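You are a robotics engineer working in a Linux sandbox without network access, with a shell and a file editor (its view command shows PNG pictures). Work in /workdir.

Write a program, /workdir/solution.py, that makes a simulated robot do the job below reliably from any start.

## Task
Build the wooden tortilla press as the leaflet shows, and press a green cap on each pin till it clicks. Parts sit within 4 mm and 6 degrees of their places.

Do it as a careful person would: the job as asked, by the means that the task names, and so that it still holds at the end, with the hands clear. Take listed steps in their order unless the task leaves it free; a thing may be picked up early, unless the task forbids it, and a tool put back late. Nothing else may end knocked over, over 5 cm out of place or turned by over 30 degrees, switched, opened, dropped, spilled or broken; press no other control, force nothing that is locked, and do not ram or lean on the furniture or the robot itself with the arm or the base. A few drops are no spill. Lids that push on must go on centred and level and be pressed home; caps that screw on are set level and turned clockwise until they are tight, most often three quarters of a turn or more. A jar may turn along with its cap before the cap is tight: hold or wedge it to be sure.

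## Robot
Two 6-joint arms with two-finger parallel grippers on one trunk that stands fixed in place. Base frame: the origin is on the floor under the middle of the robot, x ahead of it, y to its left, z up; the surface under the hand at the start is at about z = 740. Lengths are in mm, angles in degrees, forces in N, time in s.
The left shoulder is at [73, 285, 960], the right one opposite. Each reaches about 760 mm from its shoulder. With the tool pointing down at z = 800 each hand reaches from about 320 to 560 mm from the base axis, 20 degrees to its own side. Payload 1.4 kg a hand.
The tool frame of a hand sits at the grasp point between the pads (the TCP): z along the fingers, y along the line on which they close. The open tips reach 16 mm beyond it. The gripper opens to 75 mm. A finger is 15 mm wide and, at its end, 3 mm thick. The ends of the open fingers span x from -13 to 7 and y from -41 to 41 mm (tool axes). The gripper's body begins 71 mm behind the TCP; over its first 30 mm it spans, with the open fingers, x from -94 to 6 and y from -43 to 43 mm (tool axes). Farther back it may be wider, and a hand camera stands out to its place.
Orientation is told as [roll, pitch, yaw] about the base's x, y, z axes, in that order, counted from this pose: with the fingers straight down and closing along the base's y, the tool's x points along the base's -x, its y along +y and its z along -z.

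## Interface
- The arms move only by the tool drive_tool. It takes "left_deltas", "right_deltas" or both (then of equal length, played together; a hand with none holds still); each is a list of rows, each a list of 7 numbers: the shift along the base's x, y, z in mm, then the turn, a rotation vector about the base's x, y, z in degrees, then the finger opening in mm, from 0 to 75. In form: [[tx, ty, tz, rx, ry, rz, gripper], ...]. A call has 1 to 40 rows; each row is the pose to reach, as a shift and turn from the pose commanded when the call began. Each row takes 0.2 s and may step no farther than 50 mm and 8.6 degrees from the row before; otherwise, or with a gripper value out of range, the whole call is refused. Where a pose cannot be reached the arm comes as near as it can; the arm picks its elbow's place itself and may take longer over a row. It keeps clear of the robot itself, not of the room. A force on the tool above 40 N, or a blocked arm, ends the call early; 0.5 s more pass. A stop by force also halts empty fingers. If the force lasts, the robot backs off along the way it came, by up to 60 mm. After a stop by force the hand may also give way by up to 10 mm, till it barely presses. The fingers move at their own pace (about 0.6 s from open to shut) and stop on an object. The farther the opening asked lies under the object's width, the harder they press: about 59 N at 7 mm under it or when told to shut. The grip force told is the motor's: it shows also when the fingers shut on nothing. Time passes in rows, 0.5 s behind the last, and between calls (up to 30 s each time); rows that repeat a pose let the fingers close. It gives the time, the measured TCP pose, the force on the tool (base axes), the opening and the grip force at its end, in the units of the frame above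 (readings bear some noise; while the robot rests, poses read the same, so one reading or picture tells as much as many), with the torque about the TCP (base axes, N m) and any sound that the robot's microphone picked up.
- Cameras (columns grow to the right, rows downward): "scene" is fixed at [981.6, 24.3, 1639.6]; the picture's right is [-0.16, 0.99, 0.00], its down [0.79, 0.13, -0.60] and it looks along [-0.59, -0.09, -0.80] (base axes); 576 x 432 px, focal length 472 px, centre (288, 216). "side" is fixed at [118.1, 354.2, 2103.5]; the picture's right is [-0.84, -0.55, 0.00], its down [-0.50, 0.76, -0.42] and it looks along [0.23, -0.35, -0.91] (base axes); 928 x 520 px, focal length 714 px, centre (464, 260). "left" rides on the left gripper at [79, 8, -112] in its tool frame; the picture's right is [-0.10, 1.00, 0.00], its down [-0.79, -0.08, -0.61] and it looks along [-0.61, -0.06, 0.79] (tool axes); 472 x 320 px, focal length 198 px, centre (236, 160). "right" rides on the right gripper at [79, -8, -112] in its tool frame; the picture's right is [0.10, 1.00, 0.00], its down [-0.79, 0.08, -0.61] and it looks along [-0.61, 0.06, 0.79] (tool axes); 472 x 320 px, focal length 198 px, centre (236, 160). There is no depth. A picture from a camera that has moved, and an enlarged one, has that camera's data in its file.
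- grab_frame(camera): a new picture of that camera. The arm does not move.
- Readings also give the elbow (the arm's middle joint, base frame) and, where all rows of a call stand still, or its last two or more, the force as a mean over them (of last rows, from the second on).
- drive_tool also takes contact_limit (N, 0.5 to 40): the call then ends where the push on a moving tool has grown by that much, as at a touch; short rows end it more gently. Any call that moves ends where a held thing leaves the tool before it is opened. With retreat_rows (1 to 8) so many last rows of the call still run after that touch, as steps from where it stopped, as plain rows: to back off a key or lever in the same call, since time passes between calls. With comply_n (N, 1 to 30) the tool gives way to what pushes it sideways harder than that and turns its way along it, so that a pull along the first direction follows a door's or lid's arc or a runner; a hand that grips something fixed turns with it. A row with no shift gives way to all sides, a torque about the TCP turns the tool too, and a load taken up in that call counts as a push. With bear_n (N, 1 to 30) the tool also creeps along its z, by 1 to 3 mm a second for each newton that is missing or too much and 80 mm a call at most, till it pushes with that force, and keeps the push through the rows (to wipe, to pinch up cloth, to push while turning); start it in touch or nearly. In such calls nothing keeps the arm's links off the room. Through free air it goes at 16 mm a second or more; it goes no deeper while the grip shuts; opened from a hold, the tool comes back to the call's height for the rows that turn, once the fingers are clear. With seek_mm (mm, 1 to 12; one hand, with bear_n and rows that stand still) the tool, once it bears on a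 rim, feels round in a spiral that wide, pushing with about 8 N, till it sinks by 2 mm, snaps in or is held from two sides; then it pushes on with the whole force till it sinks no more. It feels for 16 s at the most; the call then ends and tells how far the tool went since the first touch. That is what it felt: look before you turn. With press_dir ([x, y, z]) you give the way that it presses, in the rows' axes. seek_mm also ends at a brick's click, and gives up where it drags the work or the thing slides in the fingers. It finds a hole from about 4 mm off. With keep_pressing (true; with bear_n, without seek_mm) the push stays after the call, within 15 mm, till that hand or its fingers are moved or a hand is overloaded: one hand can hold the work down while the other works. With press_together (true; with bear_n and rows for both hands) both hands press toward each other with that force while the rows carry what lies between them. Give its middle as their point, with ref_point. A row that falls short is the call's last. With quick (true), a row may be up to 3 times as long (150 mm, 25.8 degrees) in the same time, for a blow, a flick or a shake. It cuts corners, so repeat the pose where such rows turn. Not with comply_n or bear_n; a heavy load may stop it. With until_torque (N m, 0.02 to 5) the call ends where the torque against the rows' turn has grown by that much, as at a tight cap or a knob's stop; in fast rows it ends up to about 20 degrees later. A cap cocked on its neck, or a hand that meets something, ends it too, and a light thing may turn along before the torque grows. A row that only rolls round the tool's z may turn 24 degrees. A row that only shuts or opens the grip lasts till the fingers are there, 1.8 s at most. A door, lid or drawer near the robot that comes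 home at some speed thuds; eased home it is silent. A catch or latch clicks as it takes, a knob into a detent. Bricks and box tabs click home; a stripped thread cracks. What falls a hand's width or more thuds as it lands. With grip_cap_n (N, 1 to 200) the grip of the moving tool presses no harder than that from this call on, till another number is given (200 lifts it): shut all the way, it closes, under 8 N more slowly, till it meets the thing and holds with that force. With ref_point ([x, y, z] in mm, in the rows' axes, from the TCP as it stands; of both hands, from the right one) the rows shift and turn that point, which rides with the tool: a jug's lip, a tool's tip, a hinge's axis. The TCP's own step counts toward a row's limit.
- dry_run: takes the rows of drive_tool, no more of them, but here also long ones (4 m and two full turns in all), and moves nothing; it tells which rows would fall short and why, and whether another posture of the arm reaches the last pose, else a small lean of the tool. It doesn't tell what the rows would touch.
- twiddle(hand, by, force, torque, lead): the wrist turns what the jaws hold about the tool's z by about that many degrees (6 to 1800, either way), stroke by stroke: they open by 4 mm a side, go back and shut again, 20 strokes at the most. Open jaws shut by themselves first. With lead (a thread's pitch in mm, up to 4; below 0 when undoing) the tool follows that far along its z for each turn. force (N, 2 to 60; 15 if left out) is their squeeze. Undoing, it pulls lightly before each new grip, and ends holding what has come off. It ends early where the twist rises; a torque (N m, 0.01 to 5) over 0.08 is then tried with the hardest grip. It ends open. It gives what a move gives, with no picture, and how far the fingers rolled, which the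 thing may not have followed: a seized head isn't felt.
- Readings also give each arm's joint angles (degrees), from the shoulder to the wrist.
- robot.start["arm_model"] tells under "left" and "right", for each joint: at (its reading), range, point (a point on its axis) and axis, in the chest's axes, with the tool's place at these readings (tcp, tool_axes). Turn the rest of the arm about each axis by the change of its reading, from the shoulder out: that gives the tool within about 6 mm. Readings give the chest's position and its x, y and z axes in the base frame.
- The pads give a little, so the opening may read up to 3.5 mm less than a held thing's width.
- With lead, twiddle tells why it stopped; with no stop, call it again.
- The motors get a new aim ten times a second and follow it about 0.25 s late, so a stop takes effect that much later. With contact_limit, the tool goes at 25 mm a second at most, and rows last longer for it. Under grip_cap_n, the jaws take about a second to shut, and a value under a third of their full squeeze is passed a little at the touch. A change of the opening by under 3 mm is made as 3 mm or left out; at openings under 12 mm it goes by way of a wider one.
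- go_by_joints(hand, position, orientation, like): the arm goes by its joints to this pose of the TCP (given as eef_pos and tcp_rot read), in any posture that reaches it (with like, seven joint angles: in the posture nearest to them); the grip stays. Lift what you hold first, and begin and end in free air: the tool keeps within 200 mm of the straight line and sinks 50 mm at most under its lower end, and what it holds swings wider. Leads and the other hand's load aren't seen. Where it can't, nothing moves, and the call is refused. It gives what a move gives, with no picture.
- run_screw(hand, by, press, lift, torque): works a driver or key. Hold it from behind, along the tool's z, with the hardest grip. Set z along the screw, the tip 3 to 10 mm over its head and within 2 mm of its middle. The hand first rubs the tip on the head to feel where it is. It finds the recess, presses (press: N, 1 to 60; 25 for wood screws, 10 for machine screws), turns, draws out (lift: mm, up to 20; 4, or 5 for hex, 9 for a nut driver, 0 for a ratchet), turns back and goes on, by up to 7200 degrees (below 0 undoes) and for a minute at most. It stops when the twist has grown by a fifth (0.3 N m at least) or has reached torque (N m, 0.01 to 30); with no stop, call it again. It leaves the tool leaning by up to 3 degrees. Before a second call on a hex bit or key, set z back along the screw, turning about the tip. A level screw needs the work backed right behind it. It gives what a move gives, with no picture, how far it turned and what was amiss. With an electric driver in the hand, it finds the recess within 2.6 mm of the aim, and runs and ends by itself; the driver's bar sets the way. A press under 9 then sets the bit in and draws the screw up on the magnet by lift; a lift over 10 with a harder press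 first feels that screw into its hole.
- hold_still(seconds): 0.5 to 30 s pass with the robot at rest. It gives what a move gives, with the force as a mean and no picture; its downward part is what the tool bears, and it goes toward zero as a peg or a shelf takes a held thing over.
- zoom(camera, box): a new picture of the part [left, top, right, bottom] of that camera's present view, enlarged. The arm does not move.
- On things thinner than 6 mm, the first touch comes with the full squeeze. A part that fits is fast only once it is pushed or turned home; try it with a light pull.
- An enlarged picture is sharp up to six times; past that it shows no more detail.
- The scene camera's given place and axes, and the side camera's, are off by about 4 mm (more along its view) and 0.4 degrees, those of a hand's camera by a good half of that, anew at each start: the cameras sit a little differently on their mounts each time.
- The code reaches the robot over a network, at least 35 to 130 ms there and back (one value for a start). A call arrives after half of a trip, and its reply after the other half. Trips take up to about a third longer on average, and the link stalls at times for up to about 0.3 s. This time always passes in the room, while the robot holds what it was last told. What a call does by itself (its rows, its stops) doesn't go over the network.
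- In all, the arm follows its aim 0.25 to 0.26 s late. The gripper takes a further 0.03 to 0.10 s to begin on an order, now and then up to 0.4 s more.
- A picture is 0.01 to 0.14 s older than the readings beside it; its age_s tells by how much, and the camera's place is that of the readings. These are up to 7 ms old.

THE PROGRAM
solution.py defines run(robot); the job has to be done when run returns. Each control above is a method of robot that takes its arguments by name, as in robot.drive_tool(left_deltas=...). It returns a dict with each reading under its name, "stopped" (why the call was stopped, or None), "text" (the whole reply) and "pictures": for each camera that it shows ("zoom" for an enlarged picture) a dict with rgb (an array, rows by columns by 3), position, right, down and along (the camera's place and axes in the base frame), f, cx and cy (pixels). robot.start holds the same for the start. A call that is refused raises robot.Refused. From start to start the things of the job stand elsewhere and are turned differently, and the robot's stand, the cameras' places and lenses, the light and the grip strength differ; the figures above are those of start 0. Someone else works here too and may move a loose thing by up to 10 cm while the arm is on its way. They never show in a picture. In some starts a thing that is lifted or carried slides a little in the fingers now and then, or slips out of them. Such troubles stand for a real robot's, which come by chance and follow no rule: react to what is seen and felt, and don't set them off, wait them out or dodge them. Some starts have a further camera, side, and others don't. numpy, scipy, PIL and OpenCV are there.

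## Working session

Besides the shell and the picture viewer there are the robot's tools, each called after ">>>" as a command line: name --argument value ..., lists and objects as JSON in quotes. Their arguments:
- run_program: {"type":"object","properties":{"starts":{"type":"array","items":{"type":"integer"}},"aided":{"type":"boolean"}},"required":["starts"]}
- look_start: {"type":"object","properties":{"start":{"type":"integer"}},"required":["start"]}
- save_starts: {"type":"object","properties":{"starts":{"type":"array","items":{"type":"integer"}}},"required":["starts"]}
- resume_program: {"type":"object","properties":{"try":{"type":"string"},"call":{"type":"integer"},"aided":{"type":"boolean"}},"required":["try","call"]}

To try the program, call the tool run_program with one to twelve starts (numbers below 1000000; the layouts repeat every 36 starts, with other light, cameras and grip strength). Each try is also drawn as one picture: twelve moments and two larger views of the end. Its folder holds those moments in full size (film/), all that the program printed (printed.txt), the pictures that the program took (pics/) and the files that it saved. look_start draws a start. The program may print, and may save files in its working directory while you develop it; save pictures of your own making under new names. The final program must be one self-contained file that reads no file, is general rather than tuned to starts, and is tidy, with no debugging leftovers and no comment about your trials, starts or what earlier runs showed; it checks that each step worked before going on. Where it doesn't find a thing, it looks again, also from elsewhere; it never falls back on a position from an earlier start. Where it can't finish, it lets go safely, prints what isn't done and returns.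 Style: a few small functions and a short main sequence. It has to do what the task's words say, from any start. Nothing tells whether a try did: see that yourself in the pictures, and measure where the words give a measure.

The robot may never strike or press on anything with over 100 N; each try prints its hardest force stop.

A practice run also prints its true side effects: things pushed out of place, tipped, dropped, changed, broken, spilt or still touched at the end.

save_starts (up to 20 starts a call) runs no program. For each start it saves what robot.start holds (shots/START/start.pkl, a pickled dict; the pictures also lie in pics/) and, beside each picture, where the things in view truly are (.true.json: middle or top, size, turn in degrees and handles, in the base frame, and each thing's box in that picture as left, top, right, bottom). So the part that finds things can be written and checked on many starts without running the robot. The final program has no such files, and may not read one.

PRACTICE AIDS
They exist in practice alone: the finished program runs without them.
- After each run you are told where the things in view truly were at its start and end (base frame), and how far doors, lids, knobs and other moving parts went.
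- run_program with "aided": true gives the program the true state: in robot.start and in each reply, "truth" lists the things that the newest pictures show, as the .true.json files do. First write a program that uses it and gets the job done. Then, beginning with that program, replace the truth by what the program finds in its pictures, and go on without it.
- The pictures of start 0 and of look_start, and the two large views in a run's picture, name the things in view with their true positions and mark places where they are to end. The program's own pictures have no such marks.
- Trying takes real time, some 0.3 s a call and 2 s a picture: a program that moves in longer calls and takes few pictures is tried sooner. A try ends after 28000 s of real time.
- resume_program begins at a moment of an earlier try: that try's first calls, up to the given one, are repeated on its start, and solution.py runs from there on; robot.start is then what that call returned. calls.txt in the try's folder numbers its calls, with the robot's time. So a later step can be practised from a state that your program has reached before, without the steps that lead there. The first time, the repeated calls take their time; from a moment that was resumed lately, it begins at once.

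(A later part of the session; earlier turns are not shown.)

```bash
cd /workdir && cat lib/a_geometry.py lib/b_shapes.py
```

```text
"""Builds the wooden tortilla press: posts, lid, pin, lever, pin, caps.

The cameras match the edges of known shapes, which places the parts and calibrates the arms.
Lengths are in mm and angles in degrees; a pose is a 4x4 matrix in the base frame.
"""
import functools
import itertools

import cv2
import numpy as np
from numpy.linalg import inv, norm
from scipy.linalg import block_diag
from scipy.spatial.transform import Rotation

X, Y, Z = np.eye(3)
RAD = np.pi / 180
RANDOM = np.random.default_rng(0)


class Setback(Exception):
    """A step did not work out."""


# ---------------------------------------------------------------- geometry

def pose(shift=(0, 0, 0), turn=(0, 0, 0)):
    """Pose(s) from shift(s) and rotation vector(s)."""
    shift, turn = np.broadcast_arrays(np.asarray(shift, float), np.asarray(turn, float))
    T = np.zeros(shift.shape[:-1] + (4, 4))
    T[..., :3, :3] = Rotation.from_rotvec(turn.reshape(-1, 3) * RAD).as_matrix().reshape(shift.shape + (3,))
    T[..., :3, 3], T[..., 3, 3] = shift, 1
    return T


def spin(axis, angle):
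    return pose(turn=np.multiply.outer(angle, axis))


def rotvec(T):
    R = T[..., :3, :3]
    return Rotation.from_matrix(R.reshape(-1, 3, 3)).as_rotvec().reshape(R.shape[:-1]) / RAD


def gap(A, B):
    """Shift and turn that lead from A to B, in A's axes."""
    D = inv(A) @ B
    return np.concatenate([D[..., :3, 3], rotvec(D)], -1)


def nudge(T, step):
    return T @ pose(step[..., :3], step[..., 3:])


def carry(T, points):
    """Points (n, 3) as placed by the pose(s) T."""
    return np.asarray(points, float) @ T[..., :3, :3].swapaxes(-1, -2) + T[..., None, :3, 3]


def moved(T, shift):
    return pose(shift) @ T


def between(A, B, count):
    """Poses on the straight way from A to B, without A."""
    return nudge(A, np.outer(np.arange(1, count + 1) / count, gap(A, B)))


def unit(v):
    return v / np.maximum(norm(v, axis=-1, keepdims=True), 1e-9)


def spread(shift, turn):
    """Covariance of a pose from its deviations in shift and in turn."""
    return np.diag(np.r_[np.broadcast_to(shift, 3), np.broadcast_to(turn, 3)] ** 2.0)


def grid(*axes):
    return np.array(list(itertools.product(*axes)), float)


# ---------------------------------------------------------------- shapes

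class Shape:
    """Boxes that fill a thing, and points along the edges that a camera sees of it."""

    def __init__(self, boxes, edges=(), step=1.5, pitch=14):
        self.boxes = np.array(boxes, float)
        rows = [np.zeros((0, 12))]
        for number, (a, b, outward, radius, opening) in enumerate(edges):
            count = max(1, round(norm(b - a) / step))
            points = a + np.outer((np.arange(count) + .5) / count, b - a)
            rows.append(np.c_[points, np.tile(np.r_[unit(b - a), outward, radius, opening, number], (count, 1))])
        rows = np.vstack(rows)
        self.points, self.along, self.outward = rows[:, :3], rows[:, 3:6], rows[:, 6:9]
        self.radius, self.opening, self.edge = rows[:, 9], rows[:, 10], rows[:, 11].astype(int)
        self.skin = np.unique(np.vstack([box_skin(*box, pitch) for box in self.boxes]), axis=0)


def box_skin(low, high, pitch):
    points = grid(*(np.linspace(a, b, int(np.ceil((b - a) / pitch)) + 1) for a, b in zip(low, high)))
    return points[((points == low) | (points == high)).any(1)]


def prism(outline, axis, low, high, radius=0.0, ends=(0, 1)):
    """Rounded edges of a convex outline (counter-clockwise about the axis) drawn out from low to high."""
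    up = np.eye(3)[axis]
    corners = np.roll(np.c_[np.zeros(len(outline)), outline], axis, 1)
    normals = unit(np.cross(np.roll(corners, -1, 0) - corners, up))
    lines = [(c + low * up, c + high * up, m, n) for c, m, n in zip(corners, normals, np.roll(normals, 1, 0))]
    for end in ends:
        rim = corners + (low, high)[end] * up
        lines += [(a, b, n, (2 * end - 1) * up) for a, b, n in zip(rim, np.roll(rim, -1, 0), normals)]
    edges = []
    for a, b, m, n in lines:
        inset, trim = radius * (m + n) / (1 + m @ n), radius * unit(b - a)
        edges.append((a - inset + trim, b - inset - trim, unit(m + n), radius, norm(m - n) / 2))
    return edges


def rectangle(low, high):
    return np.array([low[:2], (high[0], low[1]), high[:2], (low[0], high[1])], float)


def block(low, high, radius=0.0, ends=(0, 1)):
    return prism(rectangle(low, high), 2, low[2], high[2], radius, ends)


def polygon(radius, sides):
    angles = (np.arange(sides) + .5) * 2 * np.pi / sides
    return radius * np.c_[np.cos(angles), np.sin(angles)]


def mark(outline, axis, centre):
    """A flat outline on a face: the rim of a hole, or a print."""
    corners = np.roll(np.c_[np.zeros(len(outline)), outline], axis, 1) + centre
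    return [(a, b, np.zeros(3), 0, 0) for a, b in zip(corners, np.roll(corners, -1, 0))]


def bore(half, y, z, radius=4.7):
    return [edge for x in (-half, half) for edge in mark(polygon(radius, 12), 0, (x, y, z))]


def rod(start, end, radius):
    return [(start * X, end * X, np.zeros(3), side * radius, 0) for side in (-1, 1)]


def bed_shape():
    box = (-80, -140, 0), (80, 140, 28)
    mortises = [edge for x, y in grid((-21.8, 21.8), (-112, 112))
                for edge in mark(rectangle((-7.3, -11.3), (7.3, 11.3)), 2, (x, y, 28))]
    return Shape([box], block(*box, 1) + mortises + mark(polygon(68, 48), 2, (0, 0, 28)))


def board_shape():
    plank = (-230, -400, -12), (100, 400, 0)
    blocks = [((27, -390, 0), (63, -175, 13.8)), ((81, -60, 0), (91, 60, 9.6)), ((-91, -60, 0), (-81, 60, 9.6)),
              ((-30, 141, 0), (30, 151, 9.6)), ((-30, -151, 0), (30, -141, 9.6))]
    edges = block(*plank, 1) + [edge for box in blocks for edge in block(*box, 0.2, ends=[1])]
    edges += [edge for y in (-200, -255, -310, -365)
              for edge in mark(rectangle((-7.8, -11.8), (7.8, 11.8)), 2, (45, y, 13.8))]
    rests = [((-33, y - 10, 0), (-27, y + 10, 6)) for y in (-210, -280)]
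    return Shape([plank] + blocks + rests, edges, 3)


def post_shape(height):
    top, shoulder = height / 2, 23.8 - height / 2
    body, tenon = ((-6.9, -15.85, shoulder), (6.9, 15.85, top)), ((-6.9, -10.75, -top), (6.9, 10.75, shoulder))
    flush = lambda edge: edge[0][2] < shoulder + 1 and abs(edge[0][1] - edge[1][1]) > 20
    edges = [edge for edge in block(*body, 0.7) if not flush(edge)] + block(*tenon, 0.7, ends=[0])
    return Shape([body, tenon], edges + bore(6.9, 0, top - 17.5))


def lid_shape():
    plate, batten = ((-80, -80, 0), (80, 80, 21.5)), ((-13.9, -72, 21.5), (13.9, 126.7, 46))
    return Shape([plate, batten], block(*plate, 3) + block(*batten, 0.5) + bore(13.9, 112, 33.6))


def lever_shape():
    box = (-14, -138.5, -12), (14, 138.5, 12)
    return Shape([box], block(*box, 2.2) + bore(14, -123.5, 0.4))


def pin_shape():
    edges = prism(polygon(10.9, 8), 0, -44, -28, 0.8) + rod(-27, 39, 3.85) + mark(polygon(2.2, 8), 0, (44, 0, 0))
    return Shape([((-44, -9, -9), (-28, 9, 9)), ((-28, -3.5, -3.5), (44, 3.5, 3.5))], edges, 1)


def cap_shape():
    edges = prism(polygon(10.9, 8), 0, -9.3, 9.3, 0.6) + mark(polygon(4.4, 12), 0, (-9.3, 0, 0))
    return Shape([((-9.3, -9, -9), (9.3, 9, 9))], edges, 1)
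```

```bash
cd /workdir && cat lib/c_vision.py lib/b2_parts.py
```

```text
# ---------------------------------------------------------------- measuring in pictures

class Body:
    """A thing or a camera with its pose and that pose's covariance; a held thing rides on a hand's camera."""

    def __init__(self, name, shape=None, local=None, cov=None):
        self.name, self.shape, self.local, self.cov, self.parent = name, shape, local, cov, None

    @property
    def T(self):
        return self.local if self.parent is None else self.parent.T @ self.local

    def attach(self, parent):
        T = self.T
        self.parent, self.local = parent, T if parent is None else inv(parent.T) @ T


class View:
    """A picture, with the camera that took it and the solids that hid things from it then."""

    def __init__(self, picture, camera, blockers=()):
        self.camera, self.blockers, self.rgb = camera, list(blockers), picture['rgb']
        self.f, self.centre = picture['f'], np.array([picture['cx'], picture['cy']])
        self.size = np.array(self.rgb.shape[1::-1])
        self.image = cv2.GaussianBlur(self.rgb.astype(np.float32), (0, 0), 0.7)

    def project(self, points):
        local = (points - self.camera.T[:3, 3]) @ self.camera.T[:3, :3]
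        depth = np.maximum(local[..., 2], 1)
        return self.f * local[..., :2] / depth[..., None] + self.centre, depth

    def holds(self, pixels, depth, border=5):
        return (pixels > border).all(-1) & (pixels < self.size - border).all(-1) & (depth > 20)


def first_hit(eye, points, bodies, shrink=0.0):
    """For each ray from the eye, at which share of the way to its point it first meets one of the bodies."""
    share = np.full(len(points), np.inf)
    for body in bodies:
        T = inv(body.T)
        start = carry(T, [eye])[0]
        slowness = 1 / (carry(T, points) - start + 1e-9).T
        boxes = body.shape.boxes + np.array([[shrink], [-shrink]]) - start
        a, b = boxes[:, 0, :, None] * slowness, boxes[:, 1, :, None] * slowness
        near, far = np.minimum(a, b).max(1), np.maximum(a, b).min(1)
        share = np.minimum(share, np.where((near < far) & (near > 0), near, np.inf).min(0))
    return share


def outline(view, body, chosen=slice(None)):
    """Where the body's rounded edges show: world points, pixels, depths, normals in the picture, blur in mm."""
    shape, T, camera = body.shape, body.T, view.camera.T
    points = carry(T, shape.points[chosen])
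    along, outward = shape.along[chosen] @ T[:3, :3].T, shape.outward[chosen] @ T[:3, :3].T
    across = np.cross(along, unit(points - camera[:3, 3]))
    slant = norm(across, axis=1)
    across = unit(across)
    facing = np.sum(outward * np.cross(along, across), 1)
    crease = facing > shape.opening[chosen] + 1e-6
    side = np.where(np.sum(across * outward, 1, keepdims=True) < 0, -across, across)
    points = points + np.where(crease[:, None], outward, side) * shape.radius[chosen, None]
    shows = (facing >= -shape.opening[chosen]) & (slant > 0.2)
    return points, *view.project(points), unit(across @ camera[:3, :2]), crease * shape.radius[chosen] / 2, shows


def visible_edges(view, body, solids, spacing=5):
    """Numbers of the body's edge points that the view shows, a few pixels apart."""
    points, pixels, depth, _, _, shows = outline(view, body)
    chosen = np.flatnonzero(shows & view.holds(pixels, depth))
    cell = (pixels[chosen] // spacing).astype(int) @ (1, 1000) + body.shape.edge[chosen] * 1000000
    chosen = chosen[np.unique(cell, return_index=True)[1]]
    return chosen[first_hit(view.camera.T[:3, 3], points[chosen], solids + view.blockers, 0.7) > 1]


def edge_peaks(view, pixels, normals, reach, most=6):
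    """Offsets and strengths of the clearest changes of colour across each expected edge."""
    offsets = np.arange(-reach - 1, reach + 1.1, 0.5)
    line = pixels[:, None] + offsets[:, None] * normals[:, None] - 0.5
    beside = (normals[:, ::-1] * (-1.5, 1.5))[:, None]
    colours = sum(cv2.remap(view.image, np.float32(line + k * beside), None, cv2.INTER_LINEAR,
                            borderMode=cv2.BORDER_REPLICATE) for k in (-1, 0, 1)) / 3
    change = (colours[:, 2:] - colours[:, :-2]) / (cv2.blur(colours, (13, 1))[:, 1:-1] + 12)
    grey = change.mean(-1)
    strength = np.sqrt(grey ** 2 + 3 * ((change - grey[..., None]) ** 2).sum(-1))
    before, here, after = strength[:, :-2], strength[:, 1:-1], strength[:, 2:]
    peak = np.where((here > before) & (here >= after) & (here > 0.025), here, 0)
    where = offsets[2:-2] + np.clip((before - after) / np.minimum(before - 2 * here + after, -1e-9), -2, 2) / 4
    best = np.argsort(-peak, 1)[:, :most]
    peak = np.take_along_axis(peak, best, 1)
    return np.take_along_axis(where, best, 1), peak / (peak + 0.12)


def measure(view, body, solids, free, prior, doubt):
    """The body's edge points in a view: how they move with the free poses, and where edges lie near them."""
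    chosen = visible_edges(view, body, solids)
    if not len(chosen):
        return None
    points, pixels, depth, normals, blur, _ = outline(view, body, chosen)
    pull = np.c_[normals, -np.sum((pixels - view.centre) * normals, 1) / view.f] * (view.f / depth)[:, None]
    pull = pull @ view.camera.T[:3, :3].T
    slopes = np.zeros((len(chosen), len(free), 6))
    for mover, sign in ((body, 1), (body.parent, 1), (view.camera, -1)):
        if mover in free:
            R, origin = mover.T[:3, :3], mover.T[:3, 3]
            slopes[:, free.index(mover)] += sign * np.c_[pull @ R, np.cross(points - origin, pull) @ R * RAD]
    slopes = slopes.reshape(len(chosen), -1)
    noise = np.hypot(0.6, (0.15 + blur) * view.f / depth)
    width = np.sqrt(np.sum(slopes @ prior * slopes, 1))
    offsets, strengths = edge_peaks(view, pixels, normals, int(np.clip(2.5 * np.median(np.hypot(noise, doubt * width)) + 1, 3, 40)))
    edge = body.shape.edge[chosen]
    weight = 1 / (1 + np.bincount(edge)[edge] / 6)
    return slopes, offsets, strengths, noise, width, weight


def fit(views, bodies, free, solids=None, doubts=(1, 0.3, 0.05)):
    """Adjusts the free poses till the bodies' edges lie on those in the views.

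    Returns, for each view and body, how well its edges agree with the picture (0 to 1) and how many there are.
    """
    prior, starts = block_diag(*[b.cov for b in free]), [b.local for b in free]
    state = np.zeros(len(prior))
    for doubt in doubts:
        found = {(v, b): m for v in views for b in bodies
                 if (m := measure(v, b, solids or bodies, free, prior, doubt))}
        if not found:
            return {}
        slopes, offsets, strengths, noise, width, weight = map(np.concatenate, zip(*found.values()))
        step = np.zeros(len(prior))
        for share in np.linspace(doubt, doubt * 0.3, 8):
            sigma = np.hypot(noise, share * width)
            votes = strengths * np.exp(-0.5 * ((offsets - (slopes @ step)[:, None]) / sigma[:, None]) ** 2)
            votes /= votes.sum(1, keepdims=True) + 0.08
            agreed = votes.sum(1)
            trust = weight / np.hypot(noise, share * width / 3) ** 2
            information = (slopes.T * (agreed * trust)) @ slopes + inv(prior)
            step = np.linalg.solve(information, slopes.T @ (trust * (votes * offsets).sum(1)) - inv(prior) @ state)
        state += step
        for body, start, change in zip(free, starts, state.reshape(-1, 6)):
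            body.local = nudge(start, change)
    for k, body in enumerate(free):
        body.cov = inv(information)[6 * k:6 * k + 6, 6 * k:6 * k + 6]
    parts = np.split(agreed, np.cumsum([len(m[0]) for m in found.values()])[:-1])
    return {key: (part.mean(), len(part)) for key, part in zip(found, parts)}


# ---------------------------------------------------------------- searching in pictures

def edge_maps(view, blur):
    """For eight directions, how clearly an edge of that direction passes near each pixel."""
    logs = np.log(view.image + 12)
    grey = logs.mean(-1, keepdims=True)
    logs = np.dstack([grey, (logs - grey) * 1.7])
    dx, dy = cv2.Sobel(logs, -1, 1, 0) / 4, cv2.Sobel(logs, -1, 0, 1) / 4
    xx, xy, yy = (np.sum(a * b, -1) for a, b in ((dx, dx), (dx, dy), (dy, dy)))
    maps = []
    for angle in np.arange(8) * np.pi / 8:
        lead = np.maximum((xx - yy) * np.cos(2 * angle) + 2 * xy * np.sin(2 * angle), 0) / np.sqrt(xx + yy + 1e-6)
        clear = cv2.dilate(np.float32(lead / (lead + 0.1)), np.ones((2 * blur - 1,) * 2))
        maps.append(cv2.GaussianBlur(clear, (0, 0), 0.7 * blur))
    return np.array(maps)


def swivel(view, bodies):
    """Turns the view's camera, within its doubt, to where the bodies' edges agree best with the picture."""
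    found = [outline(view, body, visible_edges(view, body, bodies, 12)) for body in bodies]
    points, normals = (np.vstack([f[k] for f in found]) for k in (0, 3))
    if len(points) < 20:
        return
    local = carry(inv(view.camera.T), points)
    span = 2.5 * np.sqrt(np.diag(view.camera.cov)[3:] + np.diag(view.camera.cov)[:3].max() / (np.median(local[:, 2]) * RAD) ** 2)
    pitch = 2.5 / view.f / RAD
    turns = grid(*(np.arange(-np.ceil(s / p), np.ceil(s / p) + 1) * p for s, p in zip(span, (pitch, pitch, 2.5 * pitch))))
    seen = np.float32(local) @ np.float32(pose(turn=turns)[:, :3, :3])
    pixels = np.clip(view.f * seen[..., :2] / seen[..., 2:] + view.centre, 0, view.size - 1).astype(int)
    direction = np.round(np.arctan2(normals[:, 1], normals[:, 0]) * 8 / np.pi).astype(int) % 8
    scores = edge_maps(view, 2)[direction, pixels[..., 1], pixels[..., 0]].mean(1)
    view.camera.local = view.camera.local @ pose(turn=turns[scores.argmax()])


# ---------------------------------------------------------------- the parts

class Part(Body):
    """A loose part, with the ways to grip it, the ways it can rest, and its weight in N."""

    def __init__(self, name, shape, grips, rests, weight):
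        super().__init__(name, shape)
        self.grips, self.widths, self.tilts = map(np.array, zip(*grips))
        self.rests = np.array([moved(T, -carry(T, shape.skin)[:, 2].min() * Z) for T in pose(turn=rests)])
        self.weight, self.seat = weight, None


def grips(closing, width, points, tilts, depths):
    """Tool poses in a part's frame that come down on it; a positive tilt leans the hand toward its camera."""
    found = []
    for sign, point, tilt, depth in itertools.product((1, -1), points, tilts, depths):
        upright = pose(point, rotvec(np.array([np.cross(sign * closing, -Z), sign * closing, -Z]).T))
        found.append((upright @ spin(Y, -tilt) @ pose((3, 0, -depth)), width, tilt))
    return found


def make_post(name, height):
    ways = [grip for closing, width in ((X, 14), (Y, 32)) for grip in
            grips(closing, width, [(0, 0, height / 2 - 14)], range(-60, 61, 10), [3])
            + grips(closing, width, [(0, 0, height / 2 - 22)], [*range(-135, -40, 15), *range(45, 136, 15)], [10])]
    return Part(name, post_shape(height), ways, [0 * X, 90 * X, 90 * Y, 180 * X], height / 350)


def make_lid():
    return Part('lid', lid_shape(), grips(X, 28, [(0, 4, 34)], range(-30, 41, 10), [6]), [0 * X], 4.0)


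def make_lever():
    ways = grips(X, 28, [(0, y, 1) for y in (-30, 0, 30)], range(-30, 46, 15), [6])
    return Part('lever', lever_shape(), ways, [0 * X, 90 * Y], 1.3)


def make_pin():
    return Part('pin', pin_shape(), grips(Y, 20, [(-38, 0, 0)], range(-10, 51, 10), [7]), [0 * X], 0.35)


def make_cap():
    return Part('cap', cap_shape(), grips(Y, 20, [(x, 0, 0) for x in (3, 7)], range(-10, 31, 10), [8]), [0 * X], 0.1)
```

```bash
cd /workdir && cat lib/d_arm.py lib/e_rig.py
```

```text
# ---------------------------------------------------------------- the arms

LOWER = np.array([-148, -88, 2, -88, 2, -118.])
UPPER = np.array([173, 118, 175, 88, 178, 118.])
FRICTION = np.array([0.25, 1.1, 0.75, 0.65, 0.55, 0.55])  # degrees by which a joint trails its aim
STIFFNESS = np.array([80, 80, 80, 10, 10, 10]) * 1000 * RAD  # N mm for each degree
WRIST_TO_TOOL = pose((44, 0, 166.3))
LINK_SHAPES = {1: Shape([((-45, -50, -40), (45, 50, 305))], pitch=40), 2: Shape([((-100, -45, -35), (35, 45, 280))], pitch=40),
               3: Shape([((-70, -38, 35), (70, 38, 108)), ((-35, -45, -35), (35, 45, 40))], pitch=25),
               6: Shape([((-14, -14, -126), (78, 14, -108)), ((76, -20, -130), (105, 20, -100))])}
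OFFSET, DRIFT, SAG, PLAY, BASE, MOUNT = (slice(k, k + 6) for k in range(0, 36, 6))
DOUBTS = np.r_[1, 1, 1, 3, 3, 3, [0.08] * 6, 0.1, 0.2, 0.2, 0.5, 0.5, 0.5, [0.08] * 6,
               8, 5, 5, 0.7, 0.7, 0.7, 2.5, 2.5, 2.5, 0.3, 0.3, 0.3]


@functools.cache
def gripper_shape(width):
    boxes = [((-96, -52, -86), (9, 52, -58)), ((-92, -30, -140), (-14, 30, -86))]
    for back, front in itertools.pairwise((-58, -46, -37, -28, -20, -12, -6, 0, 6, 12, 17)):
        heel = np.interp(back, (-51, -37, -22, 0, 16), (-93, -55, -40, -20, -7))
        thickness = np.interp(back, (-55, 0, 16), (27, 7, 3))
        boxes += [((heel, y, back), (7, y + thickness, front)) for y in (width / 2, -width / 2 - thickness)]
    return Shape(boxes)


def weight_torques(q):
    """Roughly what the arm's own weight asks of each joint, in N m."""
    upper, fore, hand = np.moveaxis(np.cumsum(q[..., 1:4], -1) * RAD, -1, 0)
    side = (q[..., 4] - 90) * RAD
    wrist = (1.07 + 0.55 * np.cos(side)) * np.sin(hand)
    elbow = wrist + 4.9 * np.sin(fore) - 1.4 * np.cos(fore)
    return np.stack([0 * side, elbow + 8.5 * np.sin(upper), elbow, wrist, 0.55 * np.cos(hand) * np.sin(side), 0 * side], -1)


def picture_pose(picture):
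    axes = np.array([picture['right'], picture['down'], picture['along']]).T
    return pose(picture['position'], rotvec(axes))


def leverage(T, frame, shift=np.zeros(3), turn=np.zeros(3)):
    """How the pose T moves, in its own axes, when a frame that carries it shifts and turns in that frame's axes."""
    D = inv(T) @ frame
    shift, turn = D[:3, :3] @ shift, D[:3, :3] @ turn
    return np.r_[shift + np.cross(D[:3, 3], turn) * RAD, turn]


class Arm:
    """One arm: its kinematics, and a running estimate of how far it truly is from what its motors read."""

    def __init__(self, name, start):
        self.name, self.sign = name, 1 if name == 'right' else -1
        self.stand = pose((60, -300 * self.sign, 960))
        self.axes = (self.sign * Z, Y, Y, Y, self.sign * X, self.sign * Z)
        self.errors, self.cov = np.zeros(36), np.diag(DOUBTS ** 2)
        self.mount = inv(self.told_pose(start)) @ picture_pose(start['pictures'][name])
        self.camera = Body(name)
        self.q = np.delete(start[name + '_joint angles'], 2)
        self.lean, self.grip, self.held = np.zeros(6), start[name + '_width'], None
        self.read(start)
        self.aim = self.q

    def told_pose(self, reply):
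        T = pose(reply[self.name + '_eef_pos'])
        T[:3, :3] = Rotation.from_euler('xyz', reply[self.name + '_tcp_rot'], degrees=True).as_matrix() * (-1, 1, -1)
        return T

    def frames(self, q, stand):
        """The frames of the six joints and of the tool."""
        shifts = ((0, 0, 0), (20, 0, 0), (0, 0, 264), (-60, 0, 245), (0, 0, 74), (0, 0, 0))
        angles = np.moveaxis(q - (0, 0, 0, 0, 90, 0), -1, 0)
        steps = [pose(shift, np.multiply.outer(angle, axis)) for shift, angle, axis in zip(shifts, angles, self.axes)]
        return list(itertools.accumulate([stand, *steps, WRIST_TO_TOOL], np.matmul))[1:]

    def ideal_tool(self, q):
        return self.frames(q, self.stand)[-1]

    def bend(self, q):
        """True joint angles less the read ones."""
        e = self.errors
        return e[OFFSET] + e[DRIFT] + e[SAG] * weight_torques(q) + e[PLAY] * self.lean

    def true_frames(self, q):
        return self.frames(q + self.bend(q), nudge(self.stand, self.errors[BASE]))

    def jacobian(self, frames, T):
        return np.array([leverage(T, frame, turn=axis) for frame, axis in zip(frames, self.axes)]).T

    def solve(self, T):
        """Joint readings at which the tool truly stands at the pose(s) T; NaN where it cannot."""
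        W = inv(nudge(self.stand, self.errors[BASE])) @ T @ inv(WRIST_TO_TOOL)
        x, y, z = np.moveaxis(W[..., :3, 3], -1, 0)
        swing = np.arctan2(y, x)
        M = spin(Z, -swing / RAD) @ W
        pitch = np.arctan2(M[..., 0, 2], M[..., 2, 2]) % (2 * np.pi)
        out, up, forearm = np.hypot(x, y) - 20 - 74 * np.sin(pitch), z - 74 * np.cos(pitch), np.hypot(60, 245)
        cosine = (out ** 2 + up ** 2 - 264 ** 2 - forearm ** 2) / (2 * 264 * forearm)
        fold = np.arccos(np.clip(cosine, -1, 1))
        shoulder = np.arctan2(out, up) - np.arctan2(forearm * np.sin(fold), 264 + forearm * cosine)
        elbow = fold + np.arctan2(60, 245)
        q = np.stack([self.sign * swing, shoulder, elbow, pitch - shoulder - elbow,
                      np.pi / 2 - self.sign * np.arcsin(np.clip(M[..., 1, 2], -1, 1)),
                      self.sign * np.arctan2(M[..., 1, 0], M[..., 1, 1])], -1) / RAD
        return np.where(np.abs(cosine)[..., None] < 1, q - self.bend(q), np.nan)

    def read(self, reply):
        """Takes in a reply's readings; the tool's read pose refines the rounded joint angles."""
        q = np.delete(reply[self.name + '_joint angles'], 2)
        frames = self.frames(q, self.stand)
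        rows = np.vstack([np.eye(6), self.jacobian(frames, frames[-1]) * np.repeat([[0.4], [1]], 3, 0)])
        miss = gap(frames[-1], self.told_pose(reply)) * np.repeat([0.4, 1], 3)
        q = q + np.linalg.lstsq(rows, np.r_[np.zeros(6), miss], rcond=None)[0]
        keep = np.ones(36)
        keep[DRIFT] = np.exp(-norm(q - self.q) / 25)
        self.errors, self.cov = self.errors * keep, self.cov * np.outer(keep, keep) + np.diag(DOUBTS ** 2 * (1 - keep ** 2))
        self.lean = np.where(np.abs(q - self.q) > 0.15, np.sign(q - self.q), self.lean)
        self.q, self.width = q, reply[self.name + '_width']
        self.predict()

    def predict(self):
        frames = self.true_frames(self.q)
        self.tool = frames[-1]
        self.expected = self.camera.local = nudge(self.tool @ self.mount, self.errors[MOUNT])
        J, stand = self.jacobian(frames, self.expected), nudge(self.stand, self.errors[BASE])
        base = np.array([leverage(self.expected, stand, unit6[:3], unit6[3:]) for unit6 in np.eye(6)]).T
        self.slopes = np.hstack([J, J, J * weight_torques(self.q), J * self.lean, base, np.eye(6)])
        self.camera.cov = self.slopes @ self.cov @ self.slopes.T + spread(0.1, 0.02)

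    def learn(self):
        """Passes what the pictures told of the camera's pose on to the estimate of the errors."""
        before = self.slopes @ self.cov @ self.slopes.T + spread(0.1, 0.02)
        gain = self.cov @ self.slopes.T @ inv(before)
        self.errors = self.errors + gain @ gap(self.expected, self.camera.local)
        self.cov = self.cov - gain @ (before - self.camera.cov) @ gain.T
        self.predict()

    def solids(self, q=None, width=None):
        """The gripper and the links, at one posture or at many."""
        frames = self.true_frames(self.q if q is None else q)
        hand = Body(self.name, gripper_shape(round(self.width if width is None else width)), frames[-1])
        return [hand] + [Body(self.name, shape, frames[k]) for k, shape in LINK_SHAPES.items()]

    def give(self, q, force, tip):
        """How far beyond q the soft joints must aim to push with a force at the tip, and to bear the load."""
        frames = self.true_frames(q)
        loads = [(force, frames[-1] @ tip)]
        if self.held:
            loads.append((self.held.weight * Z, frames[-1] @ self.grasp()))
        torques = sum(np.stack([np.sum(np.cross(T[..., :3, 3] - frame[..., :3, 3], push) * (frame[..., :3, :3] @ axis), -1)
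                                for frame, axis in zip(frames, self.axes)], -1) for push, T in loads)
        return torques / STIFFNESS

    def grasp(self):
        """The held part's pose in the tool's frame."""
        return inv(self.tool) @ self.held.T


# ---------------------------------------------------------------- driving and looking

class Rig:
    """The robot with its two arms, its fixed cameras, and the things that it knows of."""

    def __init__(self, robot):
        self.robot, self.heard = robot, ''
        self.left, self.right = self.arms = [Arm(name, robot.start) for name in ('left', 'right')]
        self.lenses = robot.start['pictures']
        self.fixed = [Body(name, None, picture_pose(picture), spread(4, 0.4))
                      for name, picture in self.lenses.items() if name not in ('left', 'right')]
        self.landmarks, self.parts, self.furniture = [], [], []

    def other(self, arm):
        return self.left if arm is self.right else self.right

    def placed(self):
        return [part for part in self.parts if part.local is not None]

    def obstacles(self, arm, but=None):
        things = [part for part in self.placed() if part is not arm.held and part is not but]
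        return self.furniture + self.landmarks + things + self.other(arm).solids()

    def take(self, reply):
        self.heard += reply['text']
        for arm in self.arms:
            arm.read(reply)
        return reply

    def drive(self, paths, **options):
        """Plays lists of joint aims, one for each arm that is to move."""
        length = max(map(len, paths.values()))
        for first in range(0, length, 40):
            rows = {}
            for arm, path in paths.items():
                aims = np.array(path)[np.minimum(np.arange(first, min(first + 40, length)), len(path) - 1)]
                start, poses = arm.ideal_tool(arm.aim), arm.ideal_tool(aims)
                rows[arm.name + '_deltas'] = np.c_[poses[:, :3, 3] - start[:3, 3], rotvec(poses @ inv(start)),
                                                   np.full(len(aims), arm.grip)].tolist()
                arm.aim = aims[-1]
            reply = self.take(self.robot.drive_tool(**rows, **options))
        return reply

    def blockers(self, camera):
        return [body for arm in self.arms for body in arm.solids()[:1 if arm.camera is camera else None]]

    def snap(self, camera, point=None, span=None):
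        """A view from the camera; with a span, enlarged to show about that many mm around the point."""
        blockers = self.blockers(camera)
        if span is None:
            return View(self.robot.grab_frame(camera=camera.name)['pictures'][camera.name], camera, blockers)
        whole = View(self.lenses[camera.name], camera)
        pixel, depth = whole.project(point)
        half = whole.size / 2 * np.clip(span * whole.f / depth / whole.size[1], 1 / 6, 1)
        pixel = np.clip(pixel, half, whole.size - half)
        box = np.round(np.r_[pixel - half, pixel + half]).tolist()
        return View(self.robot.zoom(camera=camera.name, box=box)['pictures']['zoom'], camera, blockers)


def steps(arm, start, end, shift=35, turn=7):
    """Joint aims from start to end, at most that many mm and degrees apart."""
    poses = arm.ideal_tool(np.linspace(start, end, 9))
    moves = gap(poses[:-1], poses[1:])
    count = np.ceil(8 * max(norm(moves[:, :3], axis=1).max() / shift, norm(moves[:, 3:], axis=1).max() / turn, 1e-3))
    return list(np.linspace(start, end, int(count) + 1)[1:])
```

```bash
cd /workdir && cat lib/f_motion.py lib/g_look.py; cat xcommon.py xc.py devlog.py
```

```text
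# ---------------------------------------------------------------- moving

PARKED = np.array([-25, -10, 100, 70, 90, 0.])
STILL, HERE = np.zeros(3), np.eye(4)


def clearance(movers, obstacles, most=30.0):
    """The least distance between the movers, at each of their many poses, and the obstacles."""
    least = np.full(len(movers[0].local), most)
    for mover in movers:
        skin = mover.shape.skin
        middle, half = (skin.max(0) + skin.min(0)) / 2, np.ptp(skin, axis=0) / 2
        for body in obstacles:
            local = inv(body.T) @ mover.local
            centres, extents = carry(local, [middle])[:, 0], np.abs(local[:, :3, :3]) @ half
            for low, high in body.shape.boxes:
                near = np.maximum(low - centres - extents, centres - extents - high).max(1) < least
                if near.any():
                    points = np.float32(local[near, :3, :3]) @ np.float32(skin.T) + np.float32(local[near, :3, 3:])
                    apart = np.maximum(np.float32(low)[:, None] - points, points - np.float32(high)[:, None])
                    least[near] = np.minimum(least[near], apart.max(1).min(1))
    return least


def strain(q):
    """How near postures are to the joints' limits and to a stretched elbow; infinite if too near."""
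    room = np.nan_to_num(np.minimum(q - LOWER - (0, 0, 20, 0, 0, 0), UPPER - q))
    return np.where(room.min(-1) > 6, np.exp(np.minimum(6 - room, 0) / 10).sum(-1), np.inf)


def room_along(rig, arm, postures):
    movers = arm.solids(postures, max(arm.width, arm.grip))
    if arm.held:
        movers.append(Body('load', arm.held.shape, movers[0].local @ arm.grasp()))
    return clearance(movers, rig.obstacles(arm))


def route(rig, arm, goal):
    """Joint aims that take the arm to the goal, well clear of everything."""
    ends = np.array([arm.q, goal])
    end_room, end_places = room_along(rig, arm, ends), arm.ideal_tool(ends)[:, :3, 3]
    for attempt in range(80):
        vias = ends + attempt ** 0.5 * (RANDOM.normal(0, 2, (2, 6)) * (attempt > 3) + (0, -7, 0, 5, 0, 0))
        stops = [arm.q, *vias[:2 * (attempt > 0)], goal]
        if np.isinf(strain(vias)).any() and attempt:
            continue
        path = np.array([q for a, b in itertools.pairwise(stops) for q in steps(arm, a, b, 15, 4)])
        away = norm(arm.ideal_tool(path)[:, None, :3, 3] - end_places, axis=-1)
        if (room_along(rig, arm, path) >= np.minimum((end_room - 3 + 0.15 * away).min(1), 25 - attempt / 6)).all():
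            return [q for a, b in itertools.pairwise(stops) for q in steps(arm, a, b)]
    raise Setback(f'no free way for the {arm.name} arm')


def travel(rig, arm, goal):
    """Goes round all obstacles to a posture, and eases into it."""
    if np.isnan(goal).any():
        raise Setback(f'out of the {arm.name} arm\'s reach')
    path = np.array([arm.q, *route(rig, arm, goal)])
    last = np.linspace(path[-2], goal, 11)[[5, 8, 9, 10]]
    play(rig, arm, np.vstack([path[1:-1], last]))


def aims_for(arm, postures, force=STILL, tip=HERE):
    """Aims that make the joints pass through the postures in spite of friction and load."""
    ahead = postures[np.minimum(np.arange(len(postures)) + 1, len(postures) - 1)]
    behind = np.vstack([arm.q, arm.q, postures])[:len(postures)]
    drag = np.clip((ahead - behind) / 0.12, -1, 1) * FRICTION
    return np.clip(postures + drag + arm.give(postures, force, tip), LOWER + 3, UPPER - 3)


def play(rig, arm, postures, force=STILL, tip=HERE):
    if np.isnan(postures).any():
        raise Setback(f'out of the {arm.name} arm\'s reach')
    return rig.drive({arm: aims_for(arm, postures, force, tip)})


def glide(rig, arm, target, tip=HERE, force=STILL, pace=5.0):
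    """Moves the tip (a frame riding on the tool) straight to the target, by about pace mm a row."""
    start = arm.tool @ tip
    way = gap(start, target)
    count = int(max(norm(way[:3]), 3 * norm(way[3:])) / pace) + 2
    shares = np.r_[0.02, np.arange(1, count) / (count - 0.6), 1]
    return play(rig, arm, arm.solve(nudge(start, np.outer(shares, way)) @ inv(tip)), force, tip)


def settle(rig, arm, target, tip=HERE, within=(1, 1, 1), tries=6):
    """Creeps up on the target till the tip is within the bounds; the fine wrist joints make up for the sticky big ones."""
    weights = np.r_[1 / np.array(within), 1, 1, 1]
    for _ in range(tries):
        here = arm.tool @ tip
        miss = gap(here, target)
        if np.abs(miss * weights).max() < 1:
            return True
        slopes = arm.jacobian(arm.true_frames(arm.q), here) * weights[:, None]
        for used in ([3, 4, 5], [0, 3, 4, 5], [0, 2, 3, 4, 5], [0, 1, 3, 4, 5], range(6)):
            change = np.zeros(6)
            change[used] = np.linalg.lstsq(slopes[:, used], miss * weights, rcond=None)[0]
            if np.abs(miss * weights - slopes @ change).max() < 0.7:
                break
        load, way = arm.give(arm.q, STILL, tip), np.sign(change)
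        lag = way * np.maximum(0.7 * FRICTION, way * (arm.aim - load - arm.q))
        aim = np.where(np.abs(change) > 0.06, arm.q + load + lag + change, arm.aim)
        rig.drive({arm: np.linspace(arm.aim, np.clip(aim, LOWER + 3, UPPER - 3), 4)[1:]})
    return np.abs(gap(arm.tool @ tip, target) * weights).max() < 1


def set_grip(rig, arm, opening, rows=4):
    arm.grip = float(opening)
    rig.drive({arm: [arm.aim] * rows})


# ---------------------------------------------------------------- looking

def agreement(found, bodies, views=None):
    """The share of the bodies' expected edges that the pictures bear out, and their number."""
    scores = np.array([score for (view, body), score in found.items()
                       if body in bodies and (views is None or view in views)] + [(0, 1e-3)])
    return np.average(scores[:, 0], weights=scores[:, 1]), scores[:, 1].sum()


def take_bearings(rig, camera, views):
    """Places a camera whose pose is still doubtful by the bed and the board."""
    start, doubt = camera.local, camera.cov
    swivel(views[0], rig.landmarks)
    camera.cov = spread(np.sqrt(np.diag(doubt)[:3]), 1)
    fit(views[:1], rig.landmarks, [camera])
    camera.cov = spread(3, 0.5)
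    share, count = agreement(fit(views, rig.landmarks, [camera], doubts=(0.5, 0.1)), rig.landmarks)
    if share > 0.55 and count > 100:
        camera.cov = inv(inv(camera.cov) + inv(doubt))
        return True
    camera.local, camera.cov = start, doubt
    return False


def observe(rig, views, parts=()):
    """Fits the cameras and the given parts to the views; returns the agreement for each view and body."""
    cameras = list(dict.fromkeys([view.camera for view in views] + [part.parent for part in parts if part.parent]))
    solids = rig.landmarks + rig.placed()
    found = fit(views, rig.landmarks + list(parts), cameras + list(parts), solids)
    for arm in rig.arms:
        if arm.camera in cameras:
            arm.learn()
    for camera in rig.fixed:
        if camera in cameras:
            camera.cov = camera.cov + spread(0.1, 0.01)
    return found


def sight(rig, camera, points):
    """The share of the points that the camera can see now."""
    view = View(rig.lenses[camera.name], camera)
    solids = rig.landmarks + rig.placed() + rig.furniture + rig.blockers(camera)
    return np.mean(view.holds(*view.project(points)) & (first_hit(camera.T[:3, 3], points, solids, 1) > 0.97))


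def inspect(rig, arm, parts, point, span, helpers=True):
    """Measures the parts closely, with the arm's camera and with the fixed ones that see the point."""
    views = [rig.snap(arm.camera), rig.snap(arm.camera, point, span)]
    for camera in rig.fixed if helpers else ():
        if sight(rig, camera, point + grid(*[(-20, 20)] * 2, (10, 30))) > 0.4:
            views.append(rig.snap(camera, point, span))
    return observe(rig, views, parts)


def truth(robot,name): return [t for t in robot.start['truth'] if name in t['name']]
def down(p,turn=(0,0,0)): return pose(p,turn)@spin(Y,180)
def extra(r): return [l for l in r['text'].split('\n') if not l.startswith(('left_','right_','chest','time')) and 'joints allow' not in l]
def sd(b): return np.sqrt(np.diag(b.cov))
def setup0(robot):
    rig=Rig(robot);B=rig.bed=pose((542,-95,752))
    rig.landmarks=[Body('bed',bed_shape(),B),Body('board',board_shape(),B)]
    rig.furniture=[Body('table',Shape([((-250,-900,-100),(500,450,-12)),((140,-300,-12),(400,300,260))],pitch=1000),B)]
    def add(p,c,yaw): p.local=pose(c,(0,0,yaw));p.cov=spread((.5,.5,.1),(.1,.1,.5));rig.parts.append(p);return p
    add(make_post('short',74.6),(322.9,-274.3,789.4),-80);add(make_post('short',74.6),(625.1,-337.1,789.4),4)
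    add(make_post('tall',99.8),(381,-235.2,802),6.2);add(make_post('tall',99.8),(625.1,-265.1,802),0)
    add(make_lid(),(567.8,233.2,752),94.75);add(make_lever(),(386.9,-23.5,764),0)
    for y in(-305,-375): add(make_pin(),(485,y,762),0)
    for y in(-305,-375): add(make_cap(),(386,y,762),0)
    for a in rig.arms: a.grip=75.
    return rig
def calibrate(rig):
    rig.drive({x:steps(x,x.aim,PARKED) for x in rig.arms})
    for c in rig.fixed:
        v=[rig.snap(c,rig.bed[:3,3]+(-60,0,0),700),rig.snap(c,rig.bed[:3,3],330)];note(c.name,take_bearings(rig,c,v),sd(c))
    for a in rig.arms:
        for p,t in (((-170,-120*a.sign,200),(0,-10,-20*a.sign)),((-120,-70*a.sign,150),(10*a.sign,-25,30*a.sign)),((-200,-150*a.sign,130),(-15*a.sign,-15,60*a.sign))):
            p=np.array(p)+rig.bed[:3,3]+(0,120*(a.sign<0),0);q=a.solve(down(p,t))
            if np.isinf(strain(q)): note('skip');continue
            travel(rig,a,q);v=[rig.snap(a.camera)]
            if sd(a.camera)[3:].max()>.8: ok=take_bearings(rig,a.camera,v);a.learn()
            else: ok=agreement(observe(rig,v),rig.landmarks)
            note(a.name,ok,sd(a.camera))
        travel(rig,a,PARKED)
def take(rig,a,part,k):
    G=part.grips[k];a.grip=part.widths[k]+18.
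    travel(rig,a,a.solve(part.T@G@pose((0,0,-45))));part.cov=spread((2,2,.2),(.2,.2,2));T0=part.T
    f=inspect(rig,a,[part],part.T[:3,3],110);note('pre',gap(T0,part.T),sd(part),agreement(f,[part]),agreement(f,rig.landmarks))
    glide(rig,a,part.T@G);note(' arrive',gap(a.tool,part.T@G));ok=settle(rig,a,part.T@G,within=(1.5,1,1.5));note(' settled',ok,gap(a.tool,part.T@G))
    set_grip(rig,a,0,5);note(' width',a.width)
    g=gap(G,inv(part.T)@a.tool);g[[1,3,5]]=0;part.local=a.tool@inv(nudge(G,g));part.attach(a.camera);a.held=part;part.cov=spread(1.5,1.5)
    glide(rig,a,moved(a.tool,(0,0,40))@pose((0,0,-10)),pace=8);L=part.local
    f=inspect(rig,a,[part],part.T[:3,3],110);note(' held',gap(L,part.local),sd(part),agreement(f,[part]),gap(G,inv(a.grasp())))
def choose(rig,a,part,goals,ok):
    best=(np.inf,)
    for k in np.flatnonzero(ok):
        for g in goals:
            T=np.array([part.T,moved(part.T,40*Z),g,moved(g,55*Z)])@part.grips[k];q=a.solve(T);c=strain(q).sum()+abs(part.tilts[k]-15)/60+part.widths[k]/30
            if c<best[0] and clearance(a.solids(q,part.widths[k]+18),rig.obstacles(a,part)).min()>1.5: best=(c,k,g)
    note('choose',best[:2],part.tilts[best[1]],part.widths[best[1]]);return best[1:]
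def run(robot):
    rig=setup0(robot);calibrate(rig);a=rig.right
    for n,(part,x) in enumerate(((rig.parts[3],21.8),(rig.parts[2],-21.8))):
        H=99.8;goal=rig.bed@pose((x,-112,4.2+H/2));k,goal=choose(rig,a,part,[goal,goal@spin(Z,180)],(part.tilts>=0)&(part.tilts<45))
        take(rig,a,part,k)
        foot=pose((0,0,-H/2))@pose(turn=rotvec(inv(goal)));mouth=rig.bed@pose((x,-112,28))
        travel(rig,a,a.solve(moved(mouth,30*Z)@inv(foot)@inv(a.grasp())))
        def look(tag):
            part.cov=part.cov+spread(.3,.3);L=part.local;f=inspect(rig,a,[part],mouth[:3,3]+20*Z,100);note(tag,'foot',gap(mouth,part.T@foot),'shift in hand',gap(L,part.local),agreement(f,[part])[0],agreement(f,rig.landmarks)[0])
        look('hover')
        if n==0:
            T=moved(mouth,(1.5,-1.5,4));glide(rig,a,T,a.grasp()@foot);note(settle(rig,a,T,a.grasp()@foot));look('above')
            r=rig.take(robot.drive_tool(right_deltas=[[0,0,0,0,0,0,0]]*3,bear_n=8,seek_mm=6,press_dir=[0,0,-1]));note(extra(r),r['time'],r['right_force']);look('seek')
            a.aim=a.q+a.give(a.q,np.array(r['right_force'])*-1,HERE)
            set_grip(rig,a,30);part.attach(None);a.held=None;look('free')
            glide(rig,a,a.tool@pose((0,0,-50)));look('away');r=rig.take(robot.go_by_joints(hand='right',position=(np.array(r['right_eef_pos'])+(-40,0,80)).tolist(),orientation=r['right_tcp_rot']));note(extra(r),r['right_force']);a.aim=a.q
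        else:
            s=np.array([1,1]);corner=pose((*(s*(7,10.8)),0));tilt=pose(turn=(-7*s[1],9*s[0],0));tip=lambda:a.grasp()@foot@corner
            T=mouth@corner@pose((-2*s[0],-2*s[1],3))@tilt;glide(rig,a,T,tip());note(settle(rig,a,T,tip(),within=(1,1,1.5)),gap(T,a.tool@tip()));look('above')
            def st(tag,r): note(tag,gap(mouth@corner,a.tool@tip()),r['right_force'])
            st('down',glide(rig,a,moved(T,-5*Z),tip(),np.array([0,0,-2.]),pace=2))
            st('bias',glide(rig,a,mouth@corner@pose((0,0,-3))@tilt,tip(),np.array([2.5*s[0],2.5*s[1],-3.]),pace=1));look('bias')
            st('upright',glide(rig,a,mouth@corner@pose((0,0,-6)),tip(),np.array([1*s[0],1*s[1],-4.]),pace=3));look('up')
            for z in(-14,-22,-24): st('deep',glide(rig,a,mouth@corner@pose((0,0,z)),tip(),np.array([0,0,-4.]),pace=3))
            look('deep');glide(rig,a,a.tool);set_grip(rig,a,28);part.attach(None);a.held=None;look('free')
            glide(rig,a,a.tool@pose((0,0,-50)));look('away')
import pickle as _pickle
class _Logged:
    def __init__(s,r):
        s._r=r;s.start=r.start;s.Refused=r.Refused;s._f=open('log.pkl','wb');_pickle.dump(s._pack(r.start),s._f)
    def _pack(s,d):
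        d=dict(d)
        if d.get('pictures'): d['pictures']={k:dict(p,rgb=None) for k,p in d['pictures'].items()}
        return d
    def __getattr__(s,n):
        def call(**k):
            try: r=getattr(s._r,n)(**k)
            except s._r.Refused as e:
                _pickle.dump((n,k,str(e)),s._f);s._f.flush();raise
            _pickle.dump((n,k,s._pack(r)),s._f);s._f.flush();return r
        return call
_notes=[None]
def note(*a):
    if _notes[0] is None: _notes[0]=open(globals().get('NOTES','notes.txt'),'w')
    with np.printoptions(precision=2,suppress=True,linewidth=250): print(*[round(float(x),2) if isinstance(x,(float,np.floating)) else x for x in a],file=_notes[0],flush=True)
_run=run
def run(robot): _run(robot if type(robot).__name__=='Replay' else _Logged(robot))
```

>>> run_program --starts '[0]'

```text
start 0: the program crashed; ended at 13 s after 12 calls; force stops 0; side effects: none; picture: runs/013_start0/film.png
truly, at the start (base frame, mm): short post middle [323.0, -274.0, 789.0], turned -169.0 degrees; short post middle [625.0, -337.0, 789.0], turned -86.0 degrees; tall post middle [381.0, -235.0, 802.0], turned -84.0 degrees; tall post middle [625.0, -265.0, 802.0], turned 90.0 degrees; press lid middle [545.0, 231.0, 775.0], turned 5.0 degrees; press lever middle [387.0, -24.0, 764.0], turned -90.0 degrees; hinge pin middle [485.0, -305.0, 762.0], turned -90.0 degrees; hinge pin middle [485.0, -375.0, 762.0], turned -90.0 degrees; pin cap middle [386.0, -305.0, 762.0], turned -90.0 degrees; pin cap middle [386.0, -375.0, 762.0], turned -90.0 degrees; tortilla press work board middle [477.0, -95.0, 753.0], turned -90.0 degrees; press bed middle [542.0, -95.0, 766.0], turned -90.0 degrees; folded teal t-shirt middle [463.0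, -668.0, 771.0], turned -89.0 degrees; folded white t-shirt middle [461.0, -665.0, 750.0], turned -91.0 degrees
truly, at the end (base frame, mm): short post middle [323.0, -274.0, 789.0], turned -169.0 degrees; short post middle [625.0, -337.0, 789.0], turned -86.0 degrees; tall post middle [381.0, -235.0, 802.0], turned -84.0 degrees; tall post middle [625.0, -265.0, 802.0], turned 90.0 degrees; press lid middle [545.0, 231.0, 775.0], turned 5.0 degrees; press lever middle [387.0, -24.0, 764.0], turned -90.0 degrees; hinge pin middle [485.0, -305.0, 762.0], turned -90.0 degrees; hinge pin middle [485.0, -375.0, 762.0], turned -90.0 degrees; pin cap middle [386.0, -305.0, 762.0], turned -90.0 degrees; pin cap middle [386.0, -375.0, 762.0], turned -90.0 degrees; tortilla press work board middle [477.0, -95.0, 753.0], turned -90.0 degrees; press bed middle [542.0, -95.0, 766.0], turned -90.0 degrees; folded teal t-shirt middle [463.0, -668.0, 771.0], turned -89.0 degrees; folded white t-shirt middle [461.0, -665.0, 750.0], turned -91.0 degrees
Traceback (most recent call last):
  File "solution.py", line 896, in run
    def run(robot): _run(robot if type(robot).__name__=='Replay' else _Logged(robot))
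                    ~~~~^^^^^^^^^^^^^^^^^^^^^^^^^^^^^^^^^^^^^^^^^^^^^^^^^^^^^^^^^^^^^
  File "solution.py", line 851, in run
    rig=setup0(robot);calibrate(rig);a=rig.right
                      ~~~~~~~~~^^^^^
  File "solution.py", line 833, in calibrate
    travel(rig,a,PARKED)
    ~~~~~~^^^^^^^^^^^^^^
  File "solution.py", line 699, in travel
    play(rig, arm, np.vstack([path[1:-1], last]))
    ~~~~^^^^^^^^^^^^^^^^^^^^^^^^^^^^^^^^^^^^^^^^^
  File "solution.py", line 713, in play
    return rig.drive({arm: aims_for(arm, postures, force, tip)})
           ~~~~~~~~~^^^^^^^^^^^^^^^^^^^^^^^^^^^^^^^^^^^^^^^^^^^^
  File "solution.py", line 613, in drive
    reply = self.take(self.robot.drive_tool(**rows, **options))
                      ~~~~~~~~~~~~~~~~~~~~~^^^^^^^^^^^^^^^^^^^
  File "solution.py", line 886, in call
    try: r=getattr(s._r,n)(**k)
           ~~~~~~~~~~~~~~~^^^^^
Refused: row 1 steps farther than a row can; nothing moved
```

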